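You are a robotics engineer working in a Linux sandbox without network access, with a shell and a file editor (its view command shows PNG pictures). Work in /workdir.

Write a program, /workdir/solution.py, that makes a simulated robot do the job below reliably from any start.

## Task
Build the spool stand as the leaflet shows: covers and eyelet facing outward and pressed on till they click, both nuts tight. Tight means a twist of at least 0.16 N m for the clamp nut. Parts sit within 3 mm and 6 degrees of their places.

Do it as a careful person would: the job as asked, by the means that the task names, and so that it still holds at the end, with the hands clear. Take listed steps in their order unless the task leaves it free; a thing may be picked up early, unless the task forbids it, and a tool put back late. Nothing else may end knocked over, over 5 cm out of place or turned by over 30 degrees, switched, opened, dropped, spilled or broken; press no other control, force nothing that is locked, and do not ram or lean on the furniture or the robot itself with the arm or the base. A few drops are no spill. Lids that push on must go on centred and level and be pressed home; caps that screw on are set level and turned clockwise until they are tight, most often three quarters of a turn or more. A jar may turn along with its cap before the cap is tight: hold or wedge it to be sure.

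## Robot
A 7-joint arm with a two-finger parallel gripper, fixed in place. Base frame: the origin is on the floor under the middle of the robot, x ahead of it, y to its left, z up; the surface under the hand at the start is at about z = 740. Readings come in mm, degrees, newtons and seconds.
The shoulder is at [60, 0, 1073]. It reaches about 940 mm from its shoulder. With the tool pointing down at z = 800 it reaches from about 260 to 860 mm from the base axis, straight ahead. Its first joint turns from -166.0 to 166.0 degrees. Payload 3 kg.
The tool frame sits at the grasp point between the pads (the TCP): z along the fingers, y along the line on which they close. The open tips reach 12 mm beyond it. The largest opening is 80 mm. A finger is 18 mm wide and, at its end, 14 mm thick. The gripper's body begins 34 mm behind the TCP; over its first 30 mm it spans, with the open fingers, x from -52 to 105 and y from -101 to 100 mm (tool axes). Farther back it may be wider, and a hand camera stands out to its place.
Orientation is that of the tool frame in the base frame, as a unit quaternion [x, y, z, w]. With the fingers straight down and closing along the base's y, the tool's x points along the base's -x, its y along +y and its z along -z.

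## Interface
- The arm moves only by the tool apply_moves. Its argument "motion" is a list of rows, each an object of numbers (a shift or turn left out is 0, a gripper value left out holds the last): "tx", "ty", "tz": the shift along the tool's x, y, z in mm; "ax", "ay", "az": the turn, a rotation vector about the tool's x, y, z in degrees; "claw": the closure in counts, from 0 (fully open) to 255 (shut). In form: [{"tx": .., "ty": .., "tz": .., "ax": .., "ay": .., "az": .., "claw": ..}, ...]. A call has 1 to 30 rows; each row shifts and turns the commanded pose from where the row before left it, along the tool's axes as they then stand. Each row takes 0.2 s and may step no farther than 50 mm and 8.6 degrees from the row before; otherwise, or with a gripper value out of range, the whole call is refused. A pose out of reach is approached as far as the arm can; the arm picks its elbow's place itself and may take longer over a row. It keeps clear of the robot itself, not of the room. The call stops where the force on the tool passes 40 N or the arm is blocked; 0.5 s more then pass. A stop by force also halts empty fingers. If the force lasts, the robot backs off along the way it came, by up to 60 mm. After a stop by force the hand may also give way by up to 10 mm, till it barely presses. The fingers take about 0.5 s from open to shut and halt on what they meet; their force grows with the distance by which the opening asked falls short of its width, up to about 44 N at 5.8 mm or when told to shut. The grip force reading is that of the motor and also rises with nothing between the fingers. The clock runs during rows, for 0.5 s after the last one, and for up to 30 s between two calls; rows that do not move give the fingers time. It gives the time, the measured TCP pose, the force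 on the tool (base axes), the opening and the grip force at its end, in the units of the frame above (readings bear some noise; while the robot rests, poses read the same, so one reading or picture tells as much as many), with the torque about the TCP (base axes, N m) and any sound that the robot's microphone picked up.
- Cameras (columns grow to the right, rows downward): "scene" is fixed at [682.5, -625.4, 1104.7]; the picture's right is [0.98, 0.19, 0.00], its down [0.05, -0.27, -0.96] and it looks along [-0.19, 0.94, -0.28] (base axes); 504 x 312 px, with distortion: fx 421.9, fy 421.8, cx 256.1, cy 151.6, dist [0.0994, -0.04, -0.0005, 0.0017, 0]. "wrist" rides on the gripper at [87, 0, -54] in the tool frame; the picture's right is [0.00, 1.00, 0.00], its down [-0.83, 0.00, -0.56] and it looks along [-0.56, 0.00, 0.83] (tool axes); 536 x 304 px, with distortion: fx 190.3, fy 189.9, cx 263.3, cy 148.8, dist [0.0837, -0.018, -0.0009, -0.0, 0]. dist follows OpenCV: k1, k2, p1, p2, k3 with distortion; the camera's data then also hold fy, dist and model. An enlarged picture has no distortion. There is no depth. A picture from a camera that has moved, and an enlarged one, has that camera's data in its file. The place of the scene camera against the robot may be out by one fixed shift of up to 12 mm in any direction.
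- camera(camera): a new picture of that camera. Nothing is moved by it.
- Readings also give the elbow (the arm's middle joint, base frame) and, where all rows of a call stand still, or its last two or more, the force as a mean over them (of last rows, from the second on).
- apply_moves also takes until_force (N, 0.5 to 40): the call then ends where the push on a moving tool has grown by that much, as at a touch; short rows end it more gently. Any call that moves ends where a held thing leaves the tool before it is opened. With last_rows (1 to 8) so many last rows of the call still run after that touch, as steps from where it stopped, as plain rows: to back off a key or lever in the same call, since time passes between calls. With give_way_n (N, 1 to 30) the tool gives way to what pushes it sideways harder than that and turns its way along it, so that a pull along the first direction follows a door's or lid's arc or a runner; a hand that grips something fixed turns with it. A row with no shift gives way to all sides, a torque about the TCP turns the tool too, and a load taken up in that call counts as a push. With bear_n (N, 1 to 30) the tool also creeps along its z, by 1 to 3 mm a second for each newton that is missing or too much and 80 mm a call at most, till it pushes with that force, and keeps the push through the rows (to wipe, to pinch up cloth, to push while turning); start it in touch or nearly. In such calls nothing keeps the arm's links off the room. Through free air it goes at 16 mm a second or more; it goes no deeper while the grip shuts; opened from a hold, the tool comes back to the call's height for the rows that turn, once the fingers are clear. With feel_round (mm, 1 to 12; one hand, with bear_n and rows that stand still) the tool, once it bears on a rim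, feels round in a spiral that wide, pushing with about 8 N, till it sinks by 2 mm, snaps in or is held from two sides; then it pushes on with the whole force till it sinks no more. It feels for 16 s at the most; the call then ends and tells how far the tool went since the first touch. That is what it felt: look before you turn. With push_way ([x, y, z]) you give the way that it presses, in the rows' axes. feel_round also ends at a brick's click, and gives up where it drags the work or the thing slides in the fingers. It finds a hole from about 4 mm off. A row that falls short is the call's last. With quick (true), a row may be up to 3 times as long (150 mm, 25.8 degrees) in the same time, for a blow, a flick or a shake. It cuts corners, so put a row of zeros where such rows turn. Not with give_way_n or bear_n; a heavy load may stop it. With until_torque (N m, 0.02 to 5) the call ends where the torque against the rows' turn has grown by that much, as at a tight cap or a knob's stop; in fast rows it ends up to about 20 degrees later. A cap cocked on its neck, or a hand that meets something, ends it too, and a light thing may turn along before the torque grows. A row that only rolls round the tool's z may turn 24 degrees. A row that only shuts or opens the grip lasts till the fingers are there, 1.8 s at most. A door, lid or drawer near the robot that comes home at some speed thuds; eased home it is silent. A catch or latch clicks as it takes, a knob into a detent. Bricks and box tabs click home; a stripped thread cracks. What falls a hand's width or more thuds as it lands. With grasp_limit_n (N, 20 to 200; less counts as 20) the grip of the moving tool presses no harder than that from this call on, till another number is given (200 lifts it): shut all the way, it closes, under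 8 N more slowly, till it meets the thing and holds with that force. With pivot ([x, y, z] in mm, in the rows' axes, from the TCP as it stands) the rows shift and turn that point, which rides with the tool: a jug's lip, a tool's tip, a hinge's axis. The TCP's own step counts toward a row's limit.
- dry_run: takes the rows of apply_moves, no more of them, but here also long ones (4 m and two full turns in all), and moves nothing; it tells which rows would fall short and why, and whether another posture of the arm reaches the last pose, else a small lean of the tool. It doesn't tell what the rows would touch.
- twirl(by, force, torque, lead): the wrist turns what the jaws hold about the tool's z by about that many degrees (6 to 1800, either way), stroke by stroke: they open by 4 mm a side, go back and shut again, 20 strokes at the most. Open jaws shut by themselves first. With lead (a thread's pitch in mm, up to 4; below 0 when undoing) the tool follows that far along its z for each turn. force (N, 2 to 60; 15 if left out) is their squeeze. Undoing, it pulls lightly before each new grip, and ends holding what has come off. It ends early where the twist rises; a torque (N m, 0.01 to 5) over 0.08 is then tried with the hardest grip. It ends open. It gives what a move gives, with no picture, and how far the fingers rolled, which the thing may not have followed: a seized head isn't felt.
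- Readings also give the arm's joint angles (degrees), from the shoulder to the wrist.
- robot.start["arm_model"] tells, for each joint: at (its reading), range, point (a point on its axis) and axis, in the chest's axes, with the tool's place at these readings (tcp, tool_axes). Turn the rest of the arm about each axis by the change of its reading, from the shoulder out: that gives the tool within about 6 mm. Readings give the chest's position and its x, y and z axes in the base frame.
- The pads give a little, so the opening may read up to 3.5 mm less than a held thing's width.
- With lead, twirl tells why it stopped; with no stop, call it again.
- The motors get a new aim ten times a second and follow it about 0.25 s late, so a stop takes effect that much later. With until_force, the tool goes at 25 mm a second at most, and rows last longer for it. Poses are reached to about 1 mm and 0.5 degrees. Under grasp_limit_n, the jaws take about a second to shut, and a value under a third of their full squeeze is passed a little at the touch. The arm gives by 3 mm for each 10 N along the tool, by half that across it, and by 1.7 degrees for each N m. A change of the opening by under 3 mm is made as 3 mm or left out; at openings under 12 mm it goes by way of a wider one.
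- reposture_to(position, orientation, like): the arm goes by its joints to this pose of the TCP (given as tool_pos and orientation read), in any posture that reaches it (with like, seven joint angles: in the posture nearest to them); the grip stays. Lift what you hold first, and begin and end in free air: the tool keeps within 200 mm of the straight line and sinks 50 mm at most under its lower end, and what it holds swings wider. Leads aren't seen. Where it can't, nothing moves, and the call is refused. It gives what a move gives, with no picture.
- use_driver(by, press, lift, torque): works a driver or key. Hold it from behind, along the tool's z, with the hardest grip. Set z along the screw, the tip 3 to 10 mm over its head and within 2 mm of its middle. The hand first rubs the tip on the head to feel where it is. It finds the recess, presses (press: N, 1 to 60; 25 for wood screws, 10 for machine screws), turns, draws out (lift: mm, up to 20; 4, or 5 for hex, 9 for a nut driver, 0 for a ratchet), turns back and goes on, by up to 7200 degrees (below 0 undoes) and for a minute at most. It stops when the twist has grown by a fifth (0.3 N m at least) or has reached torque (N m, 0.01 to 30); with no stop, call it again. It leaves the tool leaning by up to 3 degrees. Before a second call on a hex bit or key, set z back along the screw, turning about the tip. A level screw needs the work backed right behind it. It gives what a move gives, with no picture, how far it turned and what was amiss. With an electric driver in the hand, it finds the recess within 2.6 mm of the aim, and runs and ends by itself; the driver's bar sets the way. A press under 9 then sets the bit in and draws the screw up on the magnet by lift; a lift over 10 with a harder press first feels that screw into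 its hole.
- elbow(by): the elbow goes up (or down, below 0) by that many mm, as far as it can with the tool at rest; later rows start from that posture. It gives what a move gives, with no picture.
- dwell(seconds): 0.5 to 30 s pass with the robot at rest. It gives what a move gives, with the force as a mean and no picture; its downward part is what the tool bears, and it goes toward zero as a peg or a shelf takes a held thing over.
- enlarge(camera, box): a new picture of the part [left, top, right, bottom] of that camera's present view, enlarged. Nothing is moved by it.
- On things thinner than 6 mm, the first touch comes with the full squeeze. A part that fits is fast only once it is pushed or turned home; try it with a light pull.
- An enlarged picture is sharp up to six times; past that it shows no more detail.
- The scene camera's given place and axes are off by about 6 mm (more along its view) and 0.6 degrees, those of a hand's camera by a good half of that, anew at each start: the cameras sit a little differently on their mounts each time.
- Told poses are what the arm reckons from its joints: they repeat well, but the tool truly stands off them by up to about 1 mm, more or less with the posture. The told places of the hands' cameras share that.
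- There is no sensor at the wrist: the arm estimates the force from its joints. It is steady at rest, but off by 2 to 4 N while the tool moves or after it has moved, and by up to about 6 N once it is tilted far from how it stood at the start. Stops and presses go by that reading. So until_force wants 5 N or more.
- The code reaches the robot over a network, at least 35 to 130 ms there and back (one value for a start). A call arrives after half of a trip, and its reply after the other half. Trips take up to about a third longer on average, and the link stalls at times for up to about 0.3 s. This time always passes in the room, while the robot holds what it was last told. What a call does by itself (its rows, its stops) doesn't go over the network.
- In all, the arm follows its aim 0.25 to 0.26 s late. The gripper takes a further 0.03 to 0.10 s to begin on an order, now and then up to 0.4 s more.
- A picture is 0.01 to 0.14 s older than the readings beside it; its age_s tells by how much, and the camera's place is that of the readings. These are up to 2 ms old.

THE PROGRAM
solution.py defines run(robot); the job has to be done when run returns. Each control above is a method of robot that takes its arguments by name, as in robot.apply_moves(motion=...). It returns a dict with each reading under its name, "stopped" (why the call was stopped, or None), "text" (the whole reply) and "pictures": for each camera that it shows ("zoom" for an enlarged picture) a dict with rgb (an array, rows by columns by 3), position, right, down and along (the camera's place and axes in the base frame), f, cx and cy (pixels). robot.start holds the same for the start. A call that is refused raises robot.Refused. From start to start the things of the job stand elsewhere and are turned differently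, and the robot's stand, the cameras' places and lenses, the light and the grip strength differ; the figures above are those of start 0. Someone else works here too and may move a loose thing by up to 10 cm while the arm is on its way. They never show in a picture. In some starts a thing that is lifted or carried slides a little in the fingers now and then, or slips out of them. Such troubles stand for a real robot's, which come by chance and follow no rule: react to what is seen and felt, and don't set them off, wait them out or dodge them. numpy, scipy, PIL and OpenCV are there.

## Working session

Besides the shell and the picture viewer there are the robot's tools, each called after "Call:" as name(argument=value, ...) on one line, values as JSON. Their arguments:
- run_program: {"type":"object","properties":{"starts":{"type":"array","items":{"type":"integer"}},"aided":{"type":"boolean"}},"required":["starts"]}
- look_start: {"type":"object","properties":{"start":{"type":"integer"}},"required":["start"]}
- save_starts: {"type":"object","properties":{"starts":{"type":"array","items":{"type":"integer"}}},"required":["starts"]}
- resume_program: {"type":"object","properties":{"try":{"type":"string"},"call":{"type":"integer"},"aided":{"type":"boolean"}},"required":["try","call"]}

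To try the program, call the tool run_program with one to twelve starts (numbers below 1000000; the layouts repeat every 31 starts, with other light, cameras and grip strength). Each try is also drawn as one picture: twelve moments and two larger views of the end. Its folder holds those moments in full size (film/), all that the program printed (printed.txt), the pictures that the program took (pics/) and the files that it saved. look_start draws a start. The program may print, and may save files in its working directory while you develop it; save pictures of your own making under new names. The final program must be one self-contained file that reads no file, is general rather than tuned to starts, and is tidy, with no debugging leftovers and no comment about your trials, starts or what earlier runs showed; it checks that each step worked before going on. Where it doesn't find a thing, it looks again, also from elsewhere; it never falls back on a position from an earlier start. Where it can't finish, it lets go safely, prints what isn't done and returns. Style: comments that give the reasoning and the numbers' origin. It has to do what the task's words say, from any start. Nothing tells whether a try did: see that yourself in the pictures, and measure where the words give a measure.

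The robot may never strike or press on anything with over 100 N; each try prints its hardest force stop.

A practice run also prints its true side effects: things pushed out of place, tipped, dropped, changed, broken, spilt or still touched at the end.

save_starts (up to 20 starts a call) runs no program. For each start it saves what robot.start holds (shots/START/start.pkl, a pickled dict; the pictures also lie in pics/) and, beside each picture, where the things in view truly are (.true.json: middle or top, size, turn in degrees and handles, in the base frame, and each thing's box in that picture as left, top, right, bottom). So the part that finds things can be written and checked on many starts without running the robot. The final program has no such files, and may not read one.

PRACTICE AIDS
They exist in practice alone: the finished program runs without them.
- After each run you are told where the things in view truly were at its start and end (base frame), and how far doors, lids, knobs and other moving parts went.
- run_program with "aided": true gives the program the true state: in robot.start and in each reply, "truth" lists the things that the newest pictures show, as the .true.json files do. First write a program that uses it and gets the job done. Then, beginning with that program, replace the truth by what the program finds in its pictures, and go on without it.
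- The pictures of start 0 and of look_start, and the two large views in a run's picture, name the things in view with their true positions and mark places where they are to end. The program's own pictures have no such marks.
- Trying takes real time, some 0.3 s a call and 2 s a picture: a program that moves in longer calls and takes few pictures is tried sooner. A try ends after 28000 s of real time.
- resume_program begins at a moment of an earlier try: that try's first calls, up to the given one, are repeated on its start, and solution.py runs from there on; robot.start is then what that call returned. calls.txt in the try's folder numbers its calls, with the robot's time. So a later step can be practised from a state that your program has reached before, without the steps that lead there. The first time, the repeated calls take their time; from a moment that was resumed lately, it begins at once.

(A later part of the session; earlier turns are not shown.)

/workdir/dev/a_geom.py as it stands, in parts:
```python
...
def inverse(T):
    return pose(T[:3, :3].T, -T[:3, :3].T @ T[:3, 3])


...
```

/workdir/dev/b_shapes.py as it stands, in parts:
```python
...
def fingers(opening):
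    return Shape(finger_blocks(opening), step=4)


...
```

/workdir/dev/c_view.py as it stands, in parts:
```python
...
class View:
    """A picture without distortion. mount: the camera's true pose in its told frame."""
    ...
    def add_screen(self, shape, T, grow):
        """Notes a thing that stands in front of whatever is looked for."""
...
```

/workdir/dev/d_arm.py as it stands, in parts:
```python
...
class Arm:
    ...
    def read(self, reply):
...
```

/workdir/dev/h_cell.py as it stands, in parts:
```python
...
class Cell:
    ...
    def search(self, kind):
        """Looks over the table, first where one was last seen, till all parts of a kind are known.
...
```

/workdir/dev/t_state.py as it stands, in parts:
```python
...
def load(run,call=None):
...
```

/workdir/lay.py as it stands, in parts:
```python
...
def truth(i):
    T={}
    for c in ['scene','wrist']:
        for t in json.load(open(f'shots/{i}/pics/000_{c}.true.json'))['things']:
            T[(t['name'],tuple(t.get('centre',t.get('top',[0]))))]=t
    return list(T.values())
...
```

Call:
run_program(starts=[155,156,157,158,160,163,164,167,170,171,172,173], aided=true)

```text
start 155: the program ran to its end; ended at 1669 s after 1524 calls; force stops 0; side effects: none; picture: runs/044_start155/film.png
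truly, at the start (base frame, mm): spool stand base middle [524.0, 289.0, 767.0], turned -55.0 degrees; roller rail middle [425.0, 605.0, 756.0], turned 61.0 degrees; roller bearing middle [363.0, 364.0, 755.0], turned -46.0 degrees; roller bearing middle [325.0, 404.0, 755.0], turned -46.0 degrees; roller rail middle [833.0, 216.0, 754.0], turned -130.0 degrees; roller bearing middle [598.0, 108.0, 755.0], turned -38.0 degrees; roller bearing middle [642.0, 74.0, 755.0], turned -38.0 degrees; clamp bar middle [631.0, 4.0, 758.0], turned -38.0 degrees; filament guide middle [251.0, 391.0, 753.0], turned 44.0 degrees; rail cover middle [351.0, 478.0, 760.0], turned -46.0 degrees; clamp nut middle [429.0, 408.0, 754.0], turned -157.0 degrees; rail cover middle [712.0, 108.0, 760.0], turned -38.0 degrees; clamp nut middle [770.0, 18.0, 754.0], turned 28.0 degrees; guide eyelet middle [283.0, 343.0, 756.0], turned 71.0 degrees; stand clamp board middle [700.0, 92.0, 748.0], turned -38.0 degrees
truly, at the end (base frame, mm): spool stand base middle [524.0, 289.0, 767.0], turned -55.0 degrees; roller rail middle [542.0, 264.0, 772.0], turned 35.0 degrees; roller bearing middle [363.0, 364.0, 755.0], turned -46.0 degrees; roller bearing middle [325.0, 404.0, 755.0], turned -46.0 degrees; roller rail middle [553.0, 246.0, 773.0], turned -140.0 degrees; roller bearing middle [598.0, 108.0, 755.0], turned -38.0 degrees; roller bearing middle [642.0, 74.0, 755.0], turned -38.0 degrees; clamp bar middle [631.0, 4.0, 758.0], turned -38.0 degrees; filament guide middle [251.0, 391.0, 753.0], turned 44.0 degrees; rail cover middle [351.0, 478.0, 760.0], turned -46.0 degrees; clamp nut middle [429.0, 408.0, 754.0], turned -157.0 degrees; rail cover middle [712.0, 108.0, 760.0],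 turned -38.0 degrees; clamp nut middle [770.0, 18.0, 754.0], turned 28.0 degrees; guide eyelet middle [283.0, 343.0, 756.0], turned 71.0 degrees; stand clamp board middle [700.0, 92.0, 748.0], turned -38.0 degrees
failed Setback('no rail in sight') 1

start 156: the program ran to its end; ended at 3421 s after 2746 calls; force stops 0; side effects: none; picture: runs/044_start156/film.png
truly, at the start (base frame, mm): spool stand base middle [532.0, 293.0, 767.0], turned 54.0 degrees; roller rail middle [428.0, 590.0, 756.0], turned 61.0 degrees; roller bearing middle [354.0, 367.0, 755.0], turned -45.0 degrees; roller bearing middle [315.0, 406.0, 755.0], turned -45.0 degrees; roller rail middle [801.0, 153.0, 757.0], turned -12.0 degrees; roller bearing middle [613.0, 116.0, 755.0], turned -47.0 degrees; roller bearing middle [651.0, 76.0, 755.0], turned -47.0 degrees; clamp bar middle [630.0, 8.0, 758.0], turned -47.0 degrees; filament guide middle [240.0, 395.0, 753.0], turned 88.0 degrees; rail cover middle [341.0, 480.0, 760.0], turned -45.0 degrees; clamp nut middle [162.0, 440.0, 754.0], turned 7.0 degrees; rail cover middle [726.0, 99.0, 760.0], turned -47.0 degrees; clamp nut middle [708.0, 3.0, 754.0], turned 103.0 degrees; guide eyelet middle [339.0, 326.0, 756.0], turned 12.0 degrees; stand clamp board middle [711.0, 85.0, 748.0], turned -47.0 degrees
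truly, at the end (base frame, mm): spool stand base middle [532.0, 293.0, 767.0], turned 54.0 degrees; roller rail middle [550.0, 319.0, 772.0], turned 144.0 degrees; roller bearing middle [517.0, 344.0, 781.0], turned -35.0 degrees; roller bearing middle [547.0, 243.0, 781.0], turned -37.0 degrees; roller rail middle [513.0, 268.0, 772.0], turned -36.0 degrees; roller bearing middle [479.0, 292.0, 781.0], turned 145.0 degrees; roller bearing middle [585.0, 295.0, 781.0], turned 140.0 degrees; clamp bar middle [630.0, 8.0, 758.0], turned -47.0 degrees; filament guide middle [241.0, 396.0, 753.0], turned 88.0 degrees; rail cover middle [533.0, 376.0, 766.0], turned 128.0 degrees; clamp nut middle [162.0, 440.0, 754.0], turned 7.0 degrees; rail cover middle [570.0, 249.0, 761.0], turned 124.0 degrees; clamp nut middle [709.0, 4.0, 754.0], turned 103.0 degrees; guide eyelet middle [340.0, 326.0, 756.0], turned 12.0 degrees; stand clamp board middle [712.0, 85.0, 748.0], turned -47.0 degrees
failed Setback('no cover in sight') 6

start 157: the program ran to its end; ended at 5070 s after 3870 calls; force stops 0; side effects: none; picture: runs/044_start157/film.png
truly, at the start (base frame, mm): spool stand base middle [548.0, 478.0, 767.0], turned -39.0 degrees; roller rail middle [425.0, 712.0, 757.0], turned 129.0 degrees; roller bearing middle [394.0, 544.0, 755.0], turned -46.0 degrees; roller bearing middle [356.0, 584.0, 755.0], turned -46.0 degrees; roller rail middle [846.0, 352.0, 757.0], turned -71.0 degrees; roller bearing middle [645.0, 330.0, 755.0], turned -58.0 degrees; roller bearing middle [673.0, 283.0, 755.0], turned -58.0 degrees; clamp bar middle [639.0, 221.0, 758.0], turned -58.0 degrees; filament guide middle [264.0, 575.0, 753.0], turned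 161.0 degrees; rail cover middle [383.0, 657.0, 760.0], turned -46.0 degrees; clamp nut middle [374.0, 783.0, 754.0], turned -118.0 degrees; rail cover middle [752.0, 291.0, 760.0], turned -58.0 degrees; clamp nut middle [797.0, 185.0, 754.0], turned -140.0 degrees; guide eyelet middle [328.0, 605.0, 756.0], turned 39.0 degrees; stand rail board middle [368.0, 643.0, 748.0], turned -46.0 degrees
truly, at the end (base frame, mm): spool stand base middle [547.0, 479.0, 767.0], turned -40.0 degrees; roller rail middle [571.0, 459.0, 772.0], turned 50.0 degrees; roller bearing middle [496.0, 467.0, 781.0], turned 54.0 degrees; roller rail middle [523.0, 499.0, 772.0], turned -130.0 degrees; roller bearing middle [549.0, 531.0, 781.0], turned 140.0 degrees; clamp bar middle [639.0, 221.0, 758.0], turned -58.0 degrees; filament guide middle [264.0, 575.0, 753.0], turned 161.0 degrees; rail cover middle [383.0, 657.0, 760.0], turned -46.0 degrees; clamp nut middle [374.0, 783.0, 754.0], turned -118.0 degrees; rail cover middle [574.0, 435.0, 766.0], turned 50.0 degrees; clamp nut middle [797.0, 185.0, 754.0], turned -140.0 degrees; guide eyelet middle [329.0, 605.0, 756.0], turned 39.0 degrees; stand rail board middle [368.0, 643.0, 748.0], turned -46.0 degrees; teal t-shirt middle [211.0, 885.0, 784.0], its own corners (two of the hem, then the upper outer ends) [[284.0, 825.0, 743.0], [190.0, 880.0, 742.0], [360.0, 920.0, 752.0], [218.0, 794.0, 741.0]], the middle of its top edge [156.0, 986.0, 745.0], 12% lying open; spool stand leaflet middle [759.0, 715.0, 873.0], turned -44.0 degrees
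failed Setback('no way to take the cover') 6

start 158: the program ran to its end; ended at 3497 s after 2758 calls; force stops 0; side effects: none; picture: runs/044_start158/film.png
truly, at the start (base frame, mm): spool stand base middle [539.0, 340.0, 767.0], turned 131.0 degrees; roller rail middle [471.0, 696.0, 749.0], turned -126.0 degrees; roller bearing middle [374.0, 449.0, 755.0], turned -35.0 degrees; roller bearing middle [329.0, 481.0, 755.0], turned -35.0 degrees; roller rail middle [837.0, 242.0, 754.0], turned 75.0 degrees; roller bearing middle [597.0, 155.0, 755.0], turned -45.0 degrees; roller bearing middle [636.0, 116.0, 755.0], turned -45.0 degrees; clamp bar middle [616.0, 47.0, 758.0], turned -45.0 degrees; filament guide middle [277.0, 425.0, 753.0], turned -80.0 degrees; rail cover middle [342.0, 559.0, 760.0], turned -35.0 degrees; clamp nut middle [309.0, 523.0, 754.0], turned -77.0 degrees; rail cover middle [710.0, 140.0, 760.0], turned -45.0 degrees; clamp nut middle [736.0, 46.0, 754.0], turned -7.0 degrees; guide eyelet middle [409.0, 504.0, 756.0], turned 100.0 degrees; stand rail board middle [330.0, 542.0, 748.0], turned -35.0 degrees; spool stand leaflet middle [741.0, 559.0, 873.0], turned -49.0 degrees
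truly, at the end (base frame, mm): spool stand base middle [539.0, 340.0, 767.0], turned 131.0 degrees; roller rail middle [559.0, 317.0, 772.0], turned 41.0 degrees; roller bearing middle [486.0, 337.0, 781.0], turned -140.0 degrees; roller bearing middle [529.0, 288.0, 782.0], turned 32.0 degrees; roller rail middle [518.0, 364.0, 772.0], turned -139.0 degrees; roller bearing middle [549.0, 393.0, 781.0], turned 38.0 degrees; roller bearing middle [591.0, 343.0, 782.0], turned -136.0 degrees; clamp bar middle [617.0, 47.0, 758.0], turned -45.0 degrees; filament guide middle [278.0, 426.0, 753.0], turned -79.0 degrees; rail cover middle [461.0, 379.0, 766.0], turned -134.0 degrees; clamp nut middle [310.0, 523.0, 754.0], turned -77.0 degrees; rail cover middle [512.0, 371.0, 778.0], turned -139.0 degrees; clamp nut middle [736.0, 46.0, 754.0], turned -7.0 degrees; guide eyelet middle [410.0, 505.0, 756.0], turned 100.0 degrees; stand rail board middle [331.0, 543.0, 748.0], turned -35.0 degrees; teal t-shirt middle [176.0, 779.0, 784.0], its own corners (two of the hem, then the upper outer ends) [[248.0, 719.0, 743.0], [155.0, 773.0, 742.0], [324.0, 814.0, 752.0], [183.0, 688.0, 741.0]], the middle of its top edge [121.0, 880.0, 745.0], 12% lying open
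failed Setback('no cover in sight') 7

start 160: the program ran to its end; ended at 2858 s after 2174 calls; force stops 0; side effects: none; picture: runs/044_start160/film.png
truly, at the start (base frame, mm): spool stand base middle [569.0, 380.0, 767.0], turned -43.0 degrees; roller rail middle [477.0, 725.0, 754.0], turned -88.0 degrees; roller bearing middle [373.0, 483.0, 755.0], turned -53.0 degrees; roller bearing middle [340.0, 526.0, 755.0], turned -53.0 degrees; roller rail middle [850.0, 269.0, 757.0], turned 161.0 degrees; roller bearing middle [659.0, 241.0, 755.0], turned -48.0 degrees; roller bearing middle [696.0, 201.0, 755.0], turned -48.0 degrees; clamp bar middle [674.0, 133.0, 758.0], turned -48.0 degrees; filament guide middle [252.0, 481.0, 753.0], turned -147.0 degrees; rail cover middle [374.0, 597.0, 760.0], turned -53.0 degrees; clamp nut middle [426.0, 524.0, 754.0], turned -156.0 degrees; rail cover middle [771.0, 222.0, 760.0], turned -48.0 degrees; clamp nut middle [814.0, 111.0, 754.0], turned 120.0 degrees; guide eyelet middle [313.0, 486.0, 756.0], turned 24.0 degrees
truly, at the end (base frame, mm): spool stand base middle [569.0, 380.0, 767.0], turned -43.0 degrees; roller rail middle [545.0, 401.0, 772.0], turned -133.0 degrees; roller bearing middle [516.0, 372.0, 781.0], turned 137.0 degrees; roller bearing middle [573.0, 433.0, 781.0], turned -136.0 degrees; roller rail middle [592.0, 359.0, 772.0], turned 47.0 degrees; clamp bar middle [674.0, 133.0, 758.0], turned -48.0 degrees; filament guide middle [252.0, 481.0, 753.0], turned -147.0 degrees; rail cover middle [539.0, 407.0, 778.0], turned -133.0 degrees; clamp nut middle [426.0, 525.0, 754.0], turned -156.0 degrees; rail cover middle [599.0, 353.0, 778.0], turned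 48.0 degrees; clamp nut middle [814.0, 111.0, 754.0], turned 120.0 degrees; guide eyelet middle [314.0, 486.0, 756.0], turned 24.0 degrees; stand rail board middle [359.0, 585.0, 748.0], turned -52.0 degrees; stand clamp board middle [756.0, 209.0, 748.0], turned -48.0 degrees; spool stand leaflet middle [791.0, 616.0, 873.0], turned -40.0 degrees
enough

start 163: the program ran to its end; ended at 1730 s after 1258 calls; force stops 0; side effects: none; picture: runs/044_start163/film.png
truly, at the start (base frame, mm): spool stand base middle [475.0, 293.0, 767.0], turned 127.0 degrees; roller rail middle [392.0, 644.0, 754.0], turned 85.0 degrees; roller bearing middle [306.0, 401.0, 755.0], turned -49.0 degrees; roller bearing middle [270.0, 442.0, 755.0], turned -49.0 degrees; roller rail middle [727.0, 184.0, 757.0], turned -43.0 degrees; roller bearing middle [560.0, 137.0, 755.0], turned -43.0 degrees; roller bearing middle [601.0, 100.0, 755.0], turned -43.0 degrees; clamp bar middle [584.0, 31.0, 758.0], turned -43.0 degrees; filament guide middle [199.0, 442.0, 753.0], turned 178.0 degrees; rail cover middle [301.0, 515.0, 760.0], turned -49.0 degrees; clamp nut middle [245.0, 476.0, 754.0], turned 175.0 degrees; rail cover middle [674.0, 127.0, 760.0], turned -43.0 degrees; clamp nut middle [722.0, 23.0, 754.0], turned -120.0 degrees; guide eyelet middle [219.0, 375.0, 756.0], turned 5.0 degrees; stand rail board middle [285.0, 502.0, 748.0], turned -49.0 degrees; teal t-shirt middle [141.0, 744.0, 784.0], its own corners (two of the hem, then the upper outer ends) [[213.0, 683.0, 743.0], [120.0, 738.0, 742.0], [289.0, 778.0, 752.0], [147.0, 653.0, 741.0]], the middle of its top edge [85.0, 845.0, 745.0], 12% lying open
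truly, at the end (base frame, mm): spool stand base middle [474.0, 293.0, 767.0], turned 126.0 degrees; roller rail middle [493.0, 268.0, 772.0], turned 36.0 degrees; roller bearing middle [489.0, 344.0, 781.0], turned -147.0 degrees; roller bearing middle [460.0, 242.0, 781.0], turned -54.0 degrees; roller rail middle [456.0, 318.0, 772.0], turned -143.0 degrees; roller bearing middle [422.0, 294.0, 782.0], turned -150.0 degrees; roller bearing middle [527.0, 292.0, 781.0], turned -144.0 degrees; clamp bar middle [584.0, 31.0, 758.0], turned -43.0 degrees; filament guide middle [199.0, 442.0, 753.0], turned 178.0 degrees; rail cover middle [440.0, 344.0, 752.0], turned -146.0 degrees; clamp nut middle [245.0, 476.0, 754.0], turned 175.0 degrees; rail cover middle [674.0, 127.0, 760.0], turned -43.0 degrees; clamp nut middle [722.0, 23.0, 754.0], turned -120.0 degrees; guide eyelet middle [219.0, 375.0, 756.0], turned 5.0 degrees; spool stand leaflet middle [713.0, 550.0, 873.0], turned -51.0 degrees; stand rail board middle [285.0, 502.0, 748.0], turned -49.0 degrees
failed Setback('no way to take the cover') 6

start 164: the program ran to its end; ended at 6095 s after 4670 calls; force stops 1, the hardest at 49 N; side effects: none; picture: runs/044_start164/film.png
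truly, at the start (base frame, mm): spool stand base middle [615.0, 302.0, 767.0], turned -30.0 degrees; roller rail middle [475.0, 545.0, 757.0], turned -42.0 degrees; roller bearing middle [443.0, 375.0, 755.0], turned -42.0 degrees; roller bearing middle [402.0, 412.0, 755.0], turned -42.0 degrees; roller rail middle [907.0, 165.0, 757.0], turned -61.0 degrees; roller bearing middle [712.0, 149.0, 755.0], turned -52.0 degrees; roller bearing middle [745.0, 105.0, 755.0], turned -52.0 degrees; clamp bar middle [718.0, 40.0, 758.0], turned -52.0 degrees; filament guide middle [491.0, 427.0, 753.0], turned -23.0 degrees; rail cover middle [423.0, 488.0, 760.0], turned -42.0 degrees; clamp nut middle [362.0, 439.0, 754.0], turned -21.0 degrees; rail cover middle [822.0, 121.0, 760.0], turned -52.0 degrees; clamp nut middle [888.0, 23.0, 754.0], turned 69.0 degrees; guide eyelet middle [366.0, 371.0, 756.0], turned -28.0 degrees; stand rail board middle [409.0, 473.0, 748.0], turned -42.0 degrees; teal t-shirt middle [282.0, 744.0, 784.0], its own corners (two of the hem, then the upper outer ends) [[354.0, 683.0, 743.0], [261.0, 738.0, 742.0], [430.0, 778.0, 752.0], [289.0, 653.0, 741.0]], the middle of its top edge [227.0, 845.0, 745.0], 12% lying open
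truly, at the end (base frame, mm): spool stand base middle [608.0, 300.0, 767.0], turned -23.0 degrees; roller rail middle [637.0, 288.0, 772.0], turned 67.0 degrees; roller bearing middle [562.0, 274.0, 781.0], turned -117.0 degrees; roller bearing middle [593.0, 352.0, 781.0], turned 157.0 degrees; roller rail middle [579.0, 312.0, 772.0], turned -113.0 degrees; roller bearing middle [654.0, 326.0, 781.0], turned -23.0 degrees; roller bearing middle [622.0, 249.0, 781.0], turned -109.0 degrees; clamp bar middle [718.0, 40.0, 758.0], turned -52.0 degrees; filament guide middle [491.0, 425.0, 753.0], turned -22.0 degrees; rail cover middle [646.0, 284.0, 778.0], turned 67.0 degrees; clamp nut middle [361.0, 437.0, 754.0], turned -21.0 degrees; rail cover middle [572.0, 337.0, 766.0], turned -112.0 degrees; clamp nut middle [888.0, 23.0, 754.0], turned 69.0 degrees; guide eyelet middle [366.0, 370.0, 756.0], turned -28.0 degrees; stand clamp board middle [806.0, 108.0, 748.0], turned -52.0 degrees
failed Setback('no cover in sight') 7

start 167: the program ran to its end; ended at 2440 s after 1684 calls; force stops 0; side effects: none; picture: runs/044_start167/film.png
truly, at the start (base frame, mm): spool stand base middle [573.0, 331.0, 767.0], turned -41.0 degrees; roller rail middle [463.0, 638.0, 749.0], turned -54.0 degrees; roller bearing middle [372.0, 387.0, 755.0], turned -51.0 degrees; roller bearing middle [338.0, 430.0, 755.0], turned -51.0 degrees; roller rail middle [810.0, 185.0, 757.0], turned -39.0 degrees; roller bearing middle [648.0, 126.0, 755.0], turned -39.0 degrees; roller bearing middle [691.0, 92.0, 755.0], turned -39.0 degrees; clamp bar middle [680.0, 22.0, 758.0], turned -39.0 degrees; filament guide middle [278.0, 378.0, 753.0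], turned 124.0 degrees; rail cover middle [371.0, 501.0, 760.0], turned -51.0 degrees; clamp nut middle [287.0, 467.0, 754.0], turned 50.0 degrees; rail cover middle [762.0, 125.0, 760.0], turned -39.0 degrees; clamp nut middle [806.0, 47.0, 754.0], turned -41.0 degrees; guide eyelet middle [428.0, 428.0, 756.0], turned 52.0 degrees; stand rail board middle [355.0, 489.0, 748.0], turned -51.0 degrees
truly, at the end (base frame, mm): spool stand base middle [573.0, 331.0, 767.0], turned -41.0 degrees; roller rail middle [549.0, 351.0, 772.0], turned -130.0 degrees; roller bearing middle [571.0, 278.0, 781.0], turned 48.0 degrees; roller bearing middle [522.0, 320.0, 781.0], turned 140.0 degrees; roller rail middle [597.0, 311.0, 772.0], turned 49.0 degrees; roller bearing middle [625.0, 342.0, 781.0], turned -132.0 degrees; roller bearing middle [576.0, 384.0, 781.0], turned 50.0 degrees; clamp bar middle [679.0, 22.0, 758.0], turned -38.0 degrees; filament guide middle [278.0, 378.0, 753.0], turned 124.0 degrees; rail cover middle [606.0, 281.0, 764.0], turned 50.0 degrees; clamp nut middle [287.0, 467.0, 754.0], turned 50.0 degrees; rail cover middle [595.0, 389.0, 766.0], turned -98.0 degrees; clamp nut middle [805.0, 47.0, 754.0], turned -41.0 degrees; guide eyelet middle [428.0, 428.0, 756.0], turned 52.0 degrees; stand rail board middle [355.0, 489.0, 748.0], turned -51.0 degrees; teal t-shirt middle [211.0, 744.0, 784.0], its own corners (two of the hem, then the upper outer ends) [[284.0, 683.0, 743.0], [190.0, 738.0, 742.0], [359.0, 778.0, 752.0], [218.0, 653.0, 741.0]], the middle of its top edge [156.0, 845.0, 745.0], 12% lying open
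failed Setback('no cover in sight') 6

start 170: the program ran to its end; ended at 4413 s after 3455 calls; force stops 0; side effects: none; picture: runs/044_start170/film.png
truly, at the start (base frame, mm): spool stand base middle [569.0, 315.0, 767.0], turned 134.0 degrees; roller rail middle [438.0, 594.0, 757.0], turned 173.0 degrees; roller bearing middle [402.0, 403.0, 755.0], turned -45.0 degrees; roller bearing middle [363.0, 442.0, 755.0], turned -45.0 degrees; roller rail middle [888.0, 242.0, 755.0], turned 179.0 degrees; roller bearing middle [667.0, 155.0, 755.0], turned -41.0 degrees; roller bearing middle [709.0, 118.0, 755.0], turned -41.0 degrees; clamp bar middle [694.0, 49.0, 758.0], turned -41.0 degrees; filament guide middle [265.0, 412.0, 753.0], turned 161.0 degrees; rail cover middle [388.0, 516.0, 760.0], turned -45.0 degrees; clamp nut middle [207.0, 458.0, 754.0], turned 76.0 degrees; rail cover middle [781.0, 148.0, 760.0], turned -41.0 degrees; clamp nut middle [750.0, 90.0, 754.0], turned 152.0 degrees; guide eyelet middle [464.0, 440.0, 756.0], turned 85.0 degrees; stand clamp board middle [768.0, 133.0, 748.0], turned -41.0 degrees
truly, at the end (base frame, mm): spool stand base middle [568.0, 316.0, 767.0], turned 134.0 degrees; roller rail middle [547.0, 338.0, 772.0], turned -136.0 degrees; roller bearing middle [560.0, 264.0, 782.0], turned 44.0 degrees; roller rail middle [589.0, 294.0, 772.0], turned 44.0 degrees; roller bearing middle [620.0, 322.0, 782.0], turned -136.0 degrees; clamp bar middle [695.0, 48.0, 758.0], turned -41.0 degrees; rail cover middle [519.0, 393.0, 774.0], turned -42.0 degrees; rail cover middle [622.0, 199.0, 766.0], turned -91.0 degrees; clamp nut middle [751.0, 90.0, 754.0], turned 152.0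 degrees; guide eyelet middle [460.0, 438.0, 756.0], turned 85.0 degrees; stand clamp board middle [768.0, 133.0, 748.0], turned -41.0 degrees; stand rail board middle [369.0, 501.0, 748.0], turned -45.0 degrees
failed Setback('the fingers missed the cover') 6

start 171: the program ran to its end; ended at 3559 s after 2675 calls; force stops 0; side effects: none; picture: runs/044_start171/film.png
truly, at the start (base frame, mm): spool stand base middle [435.0, 471.0, 767.0], turned 53.0 degrees; roller rail middle [267.0, 691.0, 757.0], turned 113.0 degrees; roller bearing middle [218.0, 508.0, 755.0], turned -45.0 degrees; roller bearing middle [179.0, 547.0, 755.0], turned -45.0 degrees; roller rail middle [660.0, 295.0, 757.0], turned -45.0 degrees; roller bearing middle [493.0, 255.0, 755.0], turned -45.0 degrees; roller bearing middle [532.0, 216.0, 755.0], turned -45.0 degrees; clamp bar middle [513.0, 147.0, 758.0], turned -45.0 degrees; filament guide middle [83.0, 540.0, 753.0], turned 11.0 degrees; rail cover middle [204.0, 621.0, 760.0], turned -45.0 degrees; clamp nut middle [268.0, 538.0, 754.0], turned 136.0 degrees; rail cover middle [606.0, 241.0, 760.0], turned -45.0 degrees; clamp nut middle [730.0, 224.0, 754.0], turned 172.0 degrees; guide eyelet middle [179.0, 742.0, 756.0], turned 24.0 degrees; stand rail board middle [190.0, 607.0, 748.0], turned -45.0 degrees
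truly, at the end (base frame, mm): spool stand base middle [435.0, 471.0, 767.0], turned 53.0 degrees; roller rail middle [454.0, 496.0, 772.0], turned 143.0 degrees; roller bearing middle [381.0, 470.0, 781.0], turned -130.0 degrees; roller rail middle [416.0, 446.0, 772.0], turned -37.0 degrees; roller bearing middle [488.0, 471.0, 781.0], turned 147.0 degrees; roller bearing middle [449.0, 420.0, 781.0], turned -127.0 degrees; clamp bar middle [513.0, 147.0, 758.0], turned -45.0 degrees; filament guide middle [83.0, 540.0, 753.0], turned 12.0 degrees; rail cover middle [460.0, 503.0, 778.0], turned 143.0 degrees; clamp nut middle [268.0, 538.0, 754.0], turned 136.0 degrees; rail cover middle [392.0, 444.0, 766.0], turned -38.0 degrees; clamp nut middle [731.0, 224.0, 754.0], turned 172.0 degrees; guide eyelet middle [179.0, 742.0, 756.0], turned 24.0 degrees; stand clamp board middle [592.0, 227.0, 748.0], turned -45.0 degrees
failed Setback('no cover in sight') 7

start 172: the program ran to its end; ended at 3303 s after 2655 calls; force stops 0; side effects: stand rail0 is still touched; picture: runs/044_start172/film.png
truly, at the start (base frame, mm): spool stand base middle [547.0, 373.0, 767.0], turned -35.0 degrees; roller rail middle [421.0, 664.0, 757.0], turned 146.0 degrees; roller bearing middle [383.0, 465.0, 755.0], turned -45.0 degrees; roller bearing middle [344.0, 504.0, 755.0], turned -45.0 degrees; roller rail middle [835.0, 263.0, 757.0], turned -144.0 degrees; roller bearing middle [638.0, 231.0, 755.0], turned -47.0 degrees; roller bearing middle [676.0, 191.0, 755.0], turned -47.0 degrees; clamp bar middle [654.0, 123.0, 758.0], turned -47.0 degrees; filament guide middle [306.0, 473.0, 753.0], turned 41.0 degrees; rail cover middle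 [369.0, 579.0, 760.0], turned -45.0 degrees; clamp nut middle [434.0, 512.0, 754.0], turned -3.0 degrees; rail cover middle [751.0, 213.0, 760.0], turned -47.0 degrees; clamp nut middle [560.0, 190.0, 754.0], turned -146.0 degrees; guide eyelet middle [501.0, 527.0, 756.0], turned 16.0 degrees; stand clamp board middle [736.0, 199.0, 748.0], turned -47.0 degrees
truly, at the end (base frame, mm): spool stand base middle [552.0, 370.0, 767.0], turned -37.0 degrees; roller rail middle [529.0, 391.0, 777.0], turned -127.0 degrees; roller bearing middle [483.0, 366.0, 751.0], turned -154.0 degrees; roller bearing middle [549.0, 430.0, 780.0], turned -127.0 degrees; roller rail middle [577.0, 351.0, 772.0], turned 53.0 degrees; roller bearing middle [607.0, 382.0, 781.0], turned -123.0 degrees; clamp bar middle [654.0, 123.0, 758.0], turned -47.0 degrees; filament guide middle [306.0, 472.0, 753.0], turned 41.0 degrees; rail cover middle [584.0, 333.0, 801.0], turned 53.0 degrees; clamp nut middle [434.0, 511.0, 754.0], turned -3.0 degrees; rail cover middle [579.0, 324.0, 766.0], turned 53.0 degrees; clamp nut middle [560.0, 191.0, 754.0], turned -146.0 degrees; guide eyelet middle [500.0, 527.0, 756.0], turned 16.0 degrees; spool stand leaflet middle [731.0, 612.0, 873.0], turned -39.0 degrees; stand rail board middle [354.0, 563.0, 748.0], turned -45.0 degrees; stand clamp board middle [736.0, 199.0, 748.0], turned -47.0 degrees
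failed Setback("stopped in row 3: the force on the tool changed by as much as was asked; the commanded pose now lies on the row's line, as far along as the tool got") 3

start 173: the program ran to its end; ended at 2744 s after 2439 calls; force stops 0; side effects: none; picture: runs/044_start173/film.png
truly, at the start (base frame, mm): spool stand base middle [526.0, 421.0, 767.0], turned 122.0 degrees; roller rail middle [390.0, 704.0, 756.0], turned -94.0 degrees; roller bearing middle [324.0, 472.0, 755.0], turned -45.0 degrees; roller bearing middle [285.0, 511.0, 755.0], turned -45.0 degrees; roller rail middle [764.0, 248.0, 757.0], turned 163.0 degrees; roller bearing middle [567.0, 210.0, 755.0], turned -51.0 degrees; roller bearing middle [602.0, 167.0, 755.0], turned -51.0 degrees; clamp bar middle [576.0, 101.0, 758.0], turned -51.0 degrees; filament guide middle [240.0, 565.0, 753.0], turned 31.0 degrees; rail cover middle [310.0, 586.0, 760.0], turned -45.0 degrees; clamp nut middle [389.0, 525.0, 754.0], turned 71.0 degrees; rail cover middle [678.0, 185.0, 760.0], turned -51.0 degrees; clamp nut middle [606.0, 239.0, 754.0], turned 45.0 degrees; guide eyelet middle [300.0, 450.0, 756.0], turned -155.0 degrees; stand rail board middle [296.0, 571.0, 748.0], turned -45.0 degrees; spool stand leaflet middle [709.0, 607.0, 873.0], turned -45.0 degrees
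truly, at the end (base frame, mm): spool stand base middle [526.0, 422.0, 767.0], turned 122.0 degrees; roller rail middle [510.0, 448.0, 772.0], turned -148.0 degrees; roller bearing middle [508.0, 372.0, 781.0], turned 28.0 degrees; roller rail middle [543.0, 395.0, 772.0], turned 32.0 degrees; roller bearing middle [579.0, 417.0, 781.0], turned -144.0 degrees; clamp bar middle [576.0, 101.0, 758.0], turned -51.0 degrees; filament guide middle [240.0, 565.0, 753.0], turned 31.0 degrees; rail cover middle [478.0, 458.0, 764.0], turned -149.0 degrees; clamp nut middle [389.0, 525.0, 754.0], turned 71.0 degrees; rail cover middle [586.0, 338.0, 766.0], turned 168.0 degrees; clamp nut middle [606.0, 239.0, 754.0], turned 45.0 degrees; guide eyelet middle [300.0, 450.0, 756.0], turned -155.0 degrees; stand clamp board middle [662.0, 172.0, 748.0], turned -51.0 degrees
failed Setback('no cover in sight') 6
```

```bash
cd /workdir/dev; cat > t30.py <<'E'
import sys,glob,re,ast,numpy as np
for d in sorted(glob.glob(f'/workdir/runs/{sys.argv[1]}_*')):
    L=open(d+'/log.txt').read().splitlines()
    Tr=[(int(l.split(' ',1)[0]),ast.literal_eval(l.split(' ',1)[1])) for l in open(d+'/truth.txt')]
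    base=[t for _,ts in Tr for t in ts if t[0]=='base'][0]
    drops=[(i,int(l.split()[1][1:]),l) for i,l in enumerate(L) if ' DROP ' in l]
    print(d.split('/')[-1])
    for n,(i,call,l) in enumerate(drops):
        kind=l.split()[3]; j=drops[n+1][0] if n+1<len(drops) else len(L)
        a=np.radians(base[4]); R=np.array([[np.cos(a),np.sin(a)],[-np.sin(a),np.cos(a)]])
        at=np.array([float(x) for x in re.search(r'\[(.*)\]',l).group(1).split()])
        seen={}
        for c,ts in Tr:
            if call<c<call+25:
                for t in ts:
                    if t[0]==kind:
                        p=R@(np.array(t[1:3])-base[1:3])
                        if not (abs(p[1])<4 and abs(abs(p[0])-(31 if kind=='rail' else 40))<3 and t[3] in (772,778)) and np.linalg.norm(p-at[:2])<110: seen[(*p.round().astype(int).tolist(),t[3]-740,(t[4]-base[4]+180)%360-180,t[5])]=1
        # up to the next grip that leads to an insertion
        ev=[]; 
        for x in L[i+1:j]:
            if 'SETBACK' in x: ev.append(re.sub(r'.*SETBACK (Setback\()?.','',x)[:22].replace(' ','_'))
            elif ' rescues ' in x: ev.append('R'+x.split()[3])
            elif ' grip ' in x: ev.append('g')
            elif ' before ' in x: ev.append('IN'); break
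        out=[]
        for e in ev:
            if out and out[-1][0]==e: out[-1][1]+=1
            else: out.append([e,1])
        print('  ',call,kind,at.astype(int),list(seen)[:1],' '.join(e+(f'*{n}' if n>1 else '') for e,n in out)[:230], 'END' if j==len(L) and 'IN' not in ev else '')
E
python3 t30.py 044
```

```text
044_start155
   121 rail [30 -1 92] [(30, 3, 37, 90, 90)] g IN 
   271 rail [49 -2 92] [(52, -1, 33, -85, 79)] no_rail_in_sight')*10 END
044_start156
   110 rail [32 -1 89] [(4, -2, 25, 90, 20)] g*3 stopped_in_row_2:_the_ g*3 IN 
   371 rail [18 54 91] [] g*3 IN 
   866 cover [55 36 86] [(54, 29, 46, 67, 93)] g*3 
   1087 cover [ 21 -45  85] [(68, 48, 26, 74, 90)] R0 no_way_to_take_the_cov no_cover_in_sight')*2 R0 no_way_to_take_the_cov no_cover_in_sight')*6 END
044_start157
   84 rail [  3 -33  89] [(3, -32, 32, 106, 90)] g IN 
   208 rail [-11 -12  92] [(1, -13, 32, -90, 53)] g the_fingers_missed_the R8 no_rail_in_sight') R46 no_rail_in_sight') R0 no_way_to_take_the_rai R5 no_rail_in_sight') R50 no_rail_in_sight')*4 g*2 IN 
   2233 cover [ 81 -18  87] [(79, -37, 26, 86, 90)] R0 no_way_to_take_the_cov g 
   2517 cover [50 -1 87] [(47, -17, 26, 89, 90)] R0 no_way_to_take_the_cov R0 no_way_to_take_the_cov R0 no_way_to_take_the_cov R0 no_way_to_take_the_cov R0 no_way_to_take_the_cov R0 no_way_to_take_the_cov R0 no_way_to_take_the_cov R0 no_way_to_take_the_cov R0 no_way_to_take_the_ END
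044_start158
   104 rail [-83  -6  90] [(-120, -2, 14, 87, 12)] g*3 IN 
   271 rail [ 75 -24  92] [(126, -41, 9, -100, 0)] g*3 IN 
   725 cover [80 15 85] [(81, 33, 26, 95, 90)] g*3 
   949 cover [-97  36  84] [(-120, 18, 9, 102, 12)] g*2 IN 
044_start160
   109 rail [30 -1 92] [(31, 2, 37, 91, 90)] g IN 
   292 rail [-106   42   91] [(-114, 72, 17, -21, 0)] g stopped_in_row_14:_the g*2 IN 
   854 cover [86 -3 77] [(108, 17, 6, 91, 168)] g*2 
   1012 cover [91 -4 86] [(116, 7, 11, 72, 178)] g*2 IN 
   1260 cover [-89  -7  85] [(-111, 6, 10, -56, 173)] g*3 
   1350 cover [-46  -1  85] [(-49, 16, 26, -90, 90)] no_cover_in_sight')*4 g*2 IN 
044_start163
   125 rail [-57  40  80] [(-57, 41, 32, 28, 90)] g IN 
   244 rail [ 40 -33  92] [(50, -44, 32, -89, 90)] stopped_in_row_2:_the_ g*2 IN 
   1046 cover [68 -6 86] [(62, -3, 12, 87, 180)] R0 no_way_to_take_the_cov R0 no_way_to_take_the_cov R0 no_way_to_take_the_cov R0 no_way_to_take_the_cov R0 no_way_to_take_the_cov R0 no_way_to_take_the_cov R0 no_way_to_take_the_cov R0 no_way_to_take_the_cov R0 no_way_to_take_the_ END
044_start164
   109 rail [-31  32  80] [(-30, 31, 44, 95, 90)] g IN 
   248 rail [ -5 -91  80] [(-5, -92, 44, -51, 90)] g IN 
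   679 cover [ 59 -17  86] [(43, -35, 26, 88, 61)] R9 R8 R6 g*2 
   1047 cover [-61  42  85] [(-55, 64, 26, 101, 90)] R9 R5 R4 g the_fingers_missed_the R3 R2 g the_fingers_missed_the no_cover_in_sight') R7 g the_cover_has_slipped' g*3 the_base_wasn't_where_ the_rail_isn't_in_its_*2 g*3 IN 
   2620 cover [-48   1  81] [(36, 0, 38, 97, 92)] no_cover_in_sight')*10 END
044_start167
   394 rail [29 -1 90] [(26, 2, 40, 90, 77)] g IN 
   550 rail [-66 -13  89] [(-61, -45, 37, -82, 89)] g*2 IN 
   1012 cover [ 71 -26  86] [(110, -14, 4, 90, 180)] stopped_in_row_2:_the_ g*2 
   1096 cover [49  0 81] [(50, -20, 26, 91, 90)] g*3 stopped_in_row_8:_the_*4 stopped_in_row_7:_the_ stopped_in_row_8:_the_ the_cover_has_slipped' the_bearing_isn't_in_i g*2 IN 
044_start170
   115 rail [45 -9 92] [(62, -10, 32, 103, 141)] g*3 IN 
   1244 rail [ 92 -37  93] [(99, -58, 16, 24, 172)] g*2 IN 
   1712 cover [ 87 -29  86] [(63, -28, 50, -171, 86)] g*3 
   1945 cover [-107   29   86] [(-120, 42, 26, 135, 90)] no_cover_in_sight')*8 g the_fingers_missed_the g the_fingers_missed_the END
044_start171
   127 rail [30  0 90] [(5, 1, 29, 85, 0)] g*3 IN 
   297 rail [-46 -76  86] [(-45, -68, 24, -64, 18)] g*3 IN 
   747 cover [35 32 85] [(51, 25, 22, 85, 137)] g*3 
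   891 cover [ -9 -61  85] [(-24, -54, 21, 56, 10)] g*3 IN 
   1084 cover [-49   0  81] [(-47, 18, 26, -91, 90)] no_cover_in_sight')*10 END
044_start172
   111 rail [31  1 90] [(30, -2, 36, 90, 89)] g IN 
   231 rail [-69  -3  89] [(-102, -7, 17, -41, 0)] g*3 IN 
   705 cover [48  0 81] [(49, -21, 26, 90, 90)] g*2 
   919 cover [48  0 82] [(48, -11, 61, 90, 90)] the_bearing_isn't_in_i R60 R133 R100 R140 R142 R163 no_good_hold_on_the_be no_bearing_in_sight') g the_fingers_missed_the g the_fingers_missed_the no_bearing_in_sight') g the_fingers_missed_the g the_fingers_missed_the g the_finge END
044_start173
   134 rail [102  -7  92] [(122, -42, 17, -166, 0)] g*3 IN 
   301 rail [-30  -2  88] [(-30, 2, 37, -90, 91)] g IN 
   716 cover [49  0 86] [(57, 21, 24, 89, 117)] g*2 
   912 cover [-88  11  84] [(-102, -7, 26, 46, 90)] no_cover_in_sight')*10 END
```

```bash
cd /workdir/runs; ls 044_start171/pics | grep png | sort -n | sed -n '1,6p;$p'; ls 044_start171/pics | grep -c png; grep -c enlarge 044_start171/calls.txt; cat 044_start171/pics/1000_zoom.json 2>/dev/null | head -c 700; ls 044_start171/pics | sort -n | tail -4; for s in 171 157 156; do echo == $s; awk '/DROP/{n=NR} {a[NR]=$0} END{for(i=n;i<n+32;i++) print substr(a[i],1,170)}' 044_start$s/log.txt; done
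```

```text
000_scene.png
000_wrist.png
003_zoom.png
005_zoom.png
008_zoom.png
011_zoom.png
2753_zoom.png
1617
1615
2752_zoom.json
2752_zoom.png
2753_zoom.json
2753_zoom.png
== 171
1615 #1084 DROP cover [-49 0 81]
1618 #1087 STEP 7 cover 2909
1621 #1090 base 0.73 [-0.16 0.02 0.05] [-0.01 0.01 -0.04] 740.52
1621 #1090 host 0.74 [0.18 -0.12 -0.03] [2.4 0.1 0.1]
1621 #1091 confirm bearing 0.84 [-0.2 -0.3 0.1] [0 -0.1 0]
1621 #1092 confirm bearing 0.97 [0.1 -0.1 1.9] [0.2 0.2 0]
1623 #1099 seed cover [498 356] 0.22 ([521.1 366.7 743.8] [0 0 1])
1623 #1100 seed cover [570 537] 0.34 ([597.8 546.7 743.8] [0 0 1])
1630 #1107 seed cover [575 432] 0.16 ([565.8 411.7 743.8] [0 0 1])
1634 #1114 seed cover [495 363] 0.22 ([527.6 374.3 743.7] [0 0 1])
1634 #1115 seed cover [162 785] 0.12 ([134.9 827.2 743.7] [0 0 1])
1643 #1122 seed cover [546 410] 0.13 ([537.3 408.8 743.8] [0 0 1])
1643 #1123 seed cover [309 496] 0.24 ([317.9 521.6 743.8] [0 0 1])
1643 #1124 seed cover [499 98] 0.07 ([513 67.6 743.7] [0 0 1])
1653 #1131 seed cover [496 571] 0.17 ([518.2 588.9 751.7] [0 0 1])
1653 #1132 seed cover [517 380] 0.24 ([517.5 363.5 743.7] [0 0 1])
1664 #1139 seed cover [319 536] 0.13 ([343.8 553.6 751.8] [0 0 1])
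1664 #1140 seed cover [419 585] 0.13 ([433.1 600.2 751.8] [0 0 1])
1671 #1147 seed cover [516 363] 0.27 ([521.9 365 751.8] [0 0 1])
1680 #1154 seed cover [336 699] 0.1 ([327.7 707.1 751.8] [0 0 1])
1684 #1162 seed cover [365 575] 0.36 ([341.6 549.7 743.8] [0 0 1])
1701 #1169 seed cover [152 771] 0.09 ([138.5 761.1 751.8] [0 0 1])
1701 #1170 seed cover [327 530] 0.24 ([323.6 521.2 743.8] [0 0 1])
1714 #1183 seed cover [418 242] 0.07 ([421 265.2 743.8] [0 0 1])
1714 #1184 seed cover [499 349] 0.14 ([512.4 374.9 743.8] [0 0 1])
1724 #1191 seed cover [566 502] 0.18 ([561.6 524 751.8] [0 0 1])
1729 #1198 seed cover [570 538] 0.34 ([598.8 545.1 743.7] [0 0 1])
1742 #1211 seed cover [170 779] 0.1 ([168.8 783.9 751.8] [0 0 1])
1742 #1212 seed cover [419 186] 0.09 ([422.6 159.7 747.5] [0 0 1])
1742 #1213 seed cover [449 317] 0.09 ([453.7 296.7 743.8] [0 0 1])
1752 #1226 seed cover [151 778] 0.11 ([147 770.8 751.8] [0 0 1])
1752 #1227 seed cover [364 710] 0.12 ([394.9 731.3 751.8] [0 0 1])
== 157
3328 #2517 DROP cover [50 -1 87]
3332 #2520 STEP 6 cover 7564
3334 #2523 base 0.71 [0.15 -0.05 0.09] [-0.05 -0.03 -0.03] 740.19
3334 #2523 host 0.72 [0.04 0.01 0.02] [1.3 0.3 -0.4]
3334 #2524 confirm bearing 0.94 [-0.3 0 1.7] [1.3 -0.5 0]
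3334 #2525 confirm bearing 0.83 [0.1 -0.4 2.3] [1.3 -0.3 0]
3342 #2538 seed cover [508 569] 0.08 ([500.6 554 751.7] [0 0 1])
3342 #2539 seed cover [713 612] 0.34 ([733.7 631.7 743.7] [0 0 1])
3342 #2540 seed cover [573 765] 0.19 ([588.6 771 743.7] [0 0 1])
3350 #2547 seed cover [595 380] 0.24 ([625.7 387.8 743.8] [0 0 1])
3350 #2548 seed cover [553 280] 0.13 ([555.4 251.5 743.7] [0 0 1])
3350 #2549 seed cover [750 466] 0.12 ([737.2 457 743.7] [0 0 1])
3350 #2550 seed cover [556 693] 0.09 ([568.8 721.4 751.8] [0 0 1])
3361 #2557 seed cover [448 505] 0.31 ([452.8 504.7 751.7] [0 0 1])
3371 #2564 seed cover [592 376] 0.25 ([615.8 381.1 743.8] [0 0 1])
3378 #2571 seed cover [612 373] 0.18 ([623.1 403.9 743.8] [0 0 1])
3386 #2578 seed cover [427 829] 0.08 ([436.1 820.2 743.8] [0 0 1])
3386 #2579 seed cover [535 837] 0.14 ([561.3 841.8 751.8] [0 0 1])
3394 #2586 seed cover [511 571] 0.25 ([527.2 579.4 751.7] [0 0 1])
3394 #2587 seed cover [731 595] 0.29 ([746.1 619.6 743.8] [0 0 1])
3394 #2588 seed cover [575 765] 0.21 ([594.7 764.8 743.8] [0 0 1])
3408 #2595 seed cover [616 574] 0.17 ([624.1 563.8 751.8] [0 0 1])
3412 #2603 seed cover [463 473] 0.31 ([461.5 491.3 758] [-0.01 -0.36 0.93])
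3412 #2604 seed cover [427 502] 0.22 ([446.3 513.3 751.7] [0 0 1])
3429 #2611 seed cover [593 375] 0.23 ([620.1 382.5 743.7] [0 0 1])
3429 #2612 seed cover [618 477] 0.11 ([604.5 455.1 759.8] [0 0 1])
3429 #2613 seed cover [565 359] 0.16 ([545.9 336.5 743.8] [0 0 1])
3429 #2614 seed cover [437 488] 0.19 ([432.9 498.8 751.7] [0 0 1])
3429 #2615 seed cover [623 108] 0.39 ([613.7 110.8 760.5] [0.29 0.18 -0.94])
3429 #2616 seed cover [355 829] 0.09 ([340.5 868.6 743.7] [0 0 1])
3456 #2629 seed cover [613 376] 0.23 ([598.9 387.6 756.8] [0 0.91 -0.42])
3456 #2630 seed cover [630 552] 0.07 ([612.2 538.5 751.7] [0 0 1])
== 156
1643 #1087 DROP cover [21 -45 85]
1646 #1090 STEP 6 cover 3040
1653 #1093 base 0.67 [0 -0.12 0.12] [-0.01 -0.06 -0.07] 740.51
1653 #1093 host 0.81 [0.33 -0.05 0.13] [1.8 0.1 -0.1]
1653 #1094 confirm bearing 0.83 [0 -0.2 0.3] [0.3 -0.4 0]
1653 #1095 confirm bearing 0.91 [-0.3 0.3 1.2] [1.8 0.4 0]
1659 #1103 seed cover [455 379] 0.28 ([454.9 376.3 751.8] [0 0 1])
1659 #1104 seed cover [703 420] 0.31 ([708.3 448.7 743.7] [0 0 1])
1670 #1117 seed cover [614 491] 0.39 ([617.6 522.2 743.8] [0 0 1])
1676 #1125 seed cover [455 371] 0.3 ([467.3 384.8 751.7] [0 0 1])
1676 #1126 seed cover [586 235] 0.57 ([570.3 251 760.5] [-0.01 -0.51 0.86])
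1676 #1127 seed cover [527 405] 0.34 ([532.9 377.8 765.7] [0 1 0])
1696 #1134 seed cover [472 402] 0.21 ([488.2 422 743.8] [0 0 1])
1696 #1135 seed cover [642 467] 0.23 ([645.7 489.2 751.8] [0 0 1])
1711 #1148 seed cover [557 374] 0.28 ([533.1 377.1 765.6] [0 1 0])
1718 #1161 seed cover [659 274] 0.16 ([660.3 258.8 751.8] [0 0 1])
1728 #1168 seed cover [423 353] 0.22 ([405.1 338.4 751.8] [0 0 1])
1728 #1169 seed cover [443 380] 0.21 ([430.8 364.1 751.8] [0 0 1])
1728 #1170 seed cover [295 641] 0.07 ([270.5 675.3 743.7] [0 0 1])
1743 #1177 seed cover [408 336] 0.26 ([422.1 343.3 751.8] [0 0 1])
1743 #1178 seed cover [563 528] 0.11 ([586.3 533.5 751.8] [0 0 1])
1757 #1185 seed cover [531 -22] 0.11 ([536.3 -39.7 743.8] [0 0 1])
1757 #1186 seed cover [572 158] 0.2 ([558 143.3 750.5] [0 0 1])
1765 #1193 seed cover [647 223] 0.18 ([632.2 227.4 743.8] [0 0 1])
1775 #1199 gone cover
1775 #1200 seed cover [454 376] 0.26 ([450.3 377.5 751.7] [0 0 1])
1775 #1201 seed cover [548 414] 0.11 ([536.5 408.3 751.8] [0 0 1])
1775 #1202 seed cover [703 420] 0.3 ([707.7 448.9 743.8] [0 0 1])
1788 #1209 seed cover [550 553] 0.42 ([573.5 556.4 743.7] [0 0 1])
1797 #1216 seed cover [439 364] 0.28 ([426.9 349 751.8] [0 0 1])
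1797 #1217 seed cover [553 375] 0.16 ([533.8 378.3 765.7] [0 1 0])
1809 #1224 seed cover [644 230] 0.18 ([640.7 226.9 743.8] [0 0 1])
```

```bash
cd /workdir/dev; cat >> t_state.py <<'E'
import json,functools
from PIL import Image
@functools.lru_cache(None)
def shots(run):
    calls=[int(l.split()[0]) for l in open(f'/workdir/runs/{run}/calls.txt') if 'enlarge' in l]
    fs=sorted(glob.glob(f'/workdir/runs/{run}/pics/*_zoom.png'),key=lambda f:int(f.split('/')[-1].split('_')[0]))
    return dict(zip(calls,fs))
def shot(run,call,c,opening=80):
    f=shots(run)[call]; d=json.load(open(f[:-3]+'json')); d['rgb']=np.array(Image.open(f).convert('RGB'))
    v=View(d,c.mount); v.tool=v.told@inverse(c.camera); v.add_screen(fingers(opening),v.tool,1.2); v.call=call
    return v
def mosaic(ims,cols=3,w=600,out='/tmp/m.png'):
    h=round(w*ims[0].shape[0]/ims[0].shape[1]); ims=[cv2.resize(i,(w,h),interpolation=cv2.INTER_AREA) for i in ims]
    while len(ims)%cols: ims.append(ims[0]*0)
    cv2.imwrite(out,np.vstack([np.hstack(ims[i:i+cols]) for i in range(0,len(ims),cols)])[...,::-1])
E
python3 - <<'E'
from t_state import *
run='044_start171'; c=load(run,1087)
cs=[k for k in shots(run) if k>1087]
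print(cs[:14], shot(run,cs[0],c).rgb.shape)
mosaic([shot(run,k,c).rgb for k in (1090,1094,1095,1096,1097,1098,1102,1109,1117)])
E
```

```text
[1090, 1091, 1092, 1094, 1095, 1096, 1097, 1098, 1099, 1100, 1102, 1103, 1104, 1105] (306, 536, 3)
```

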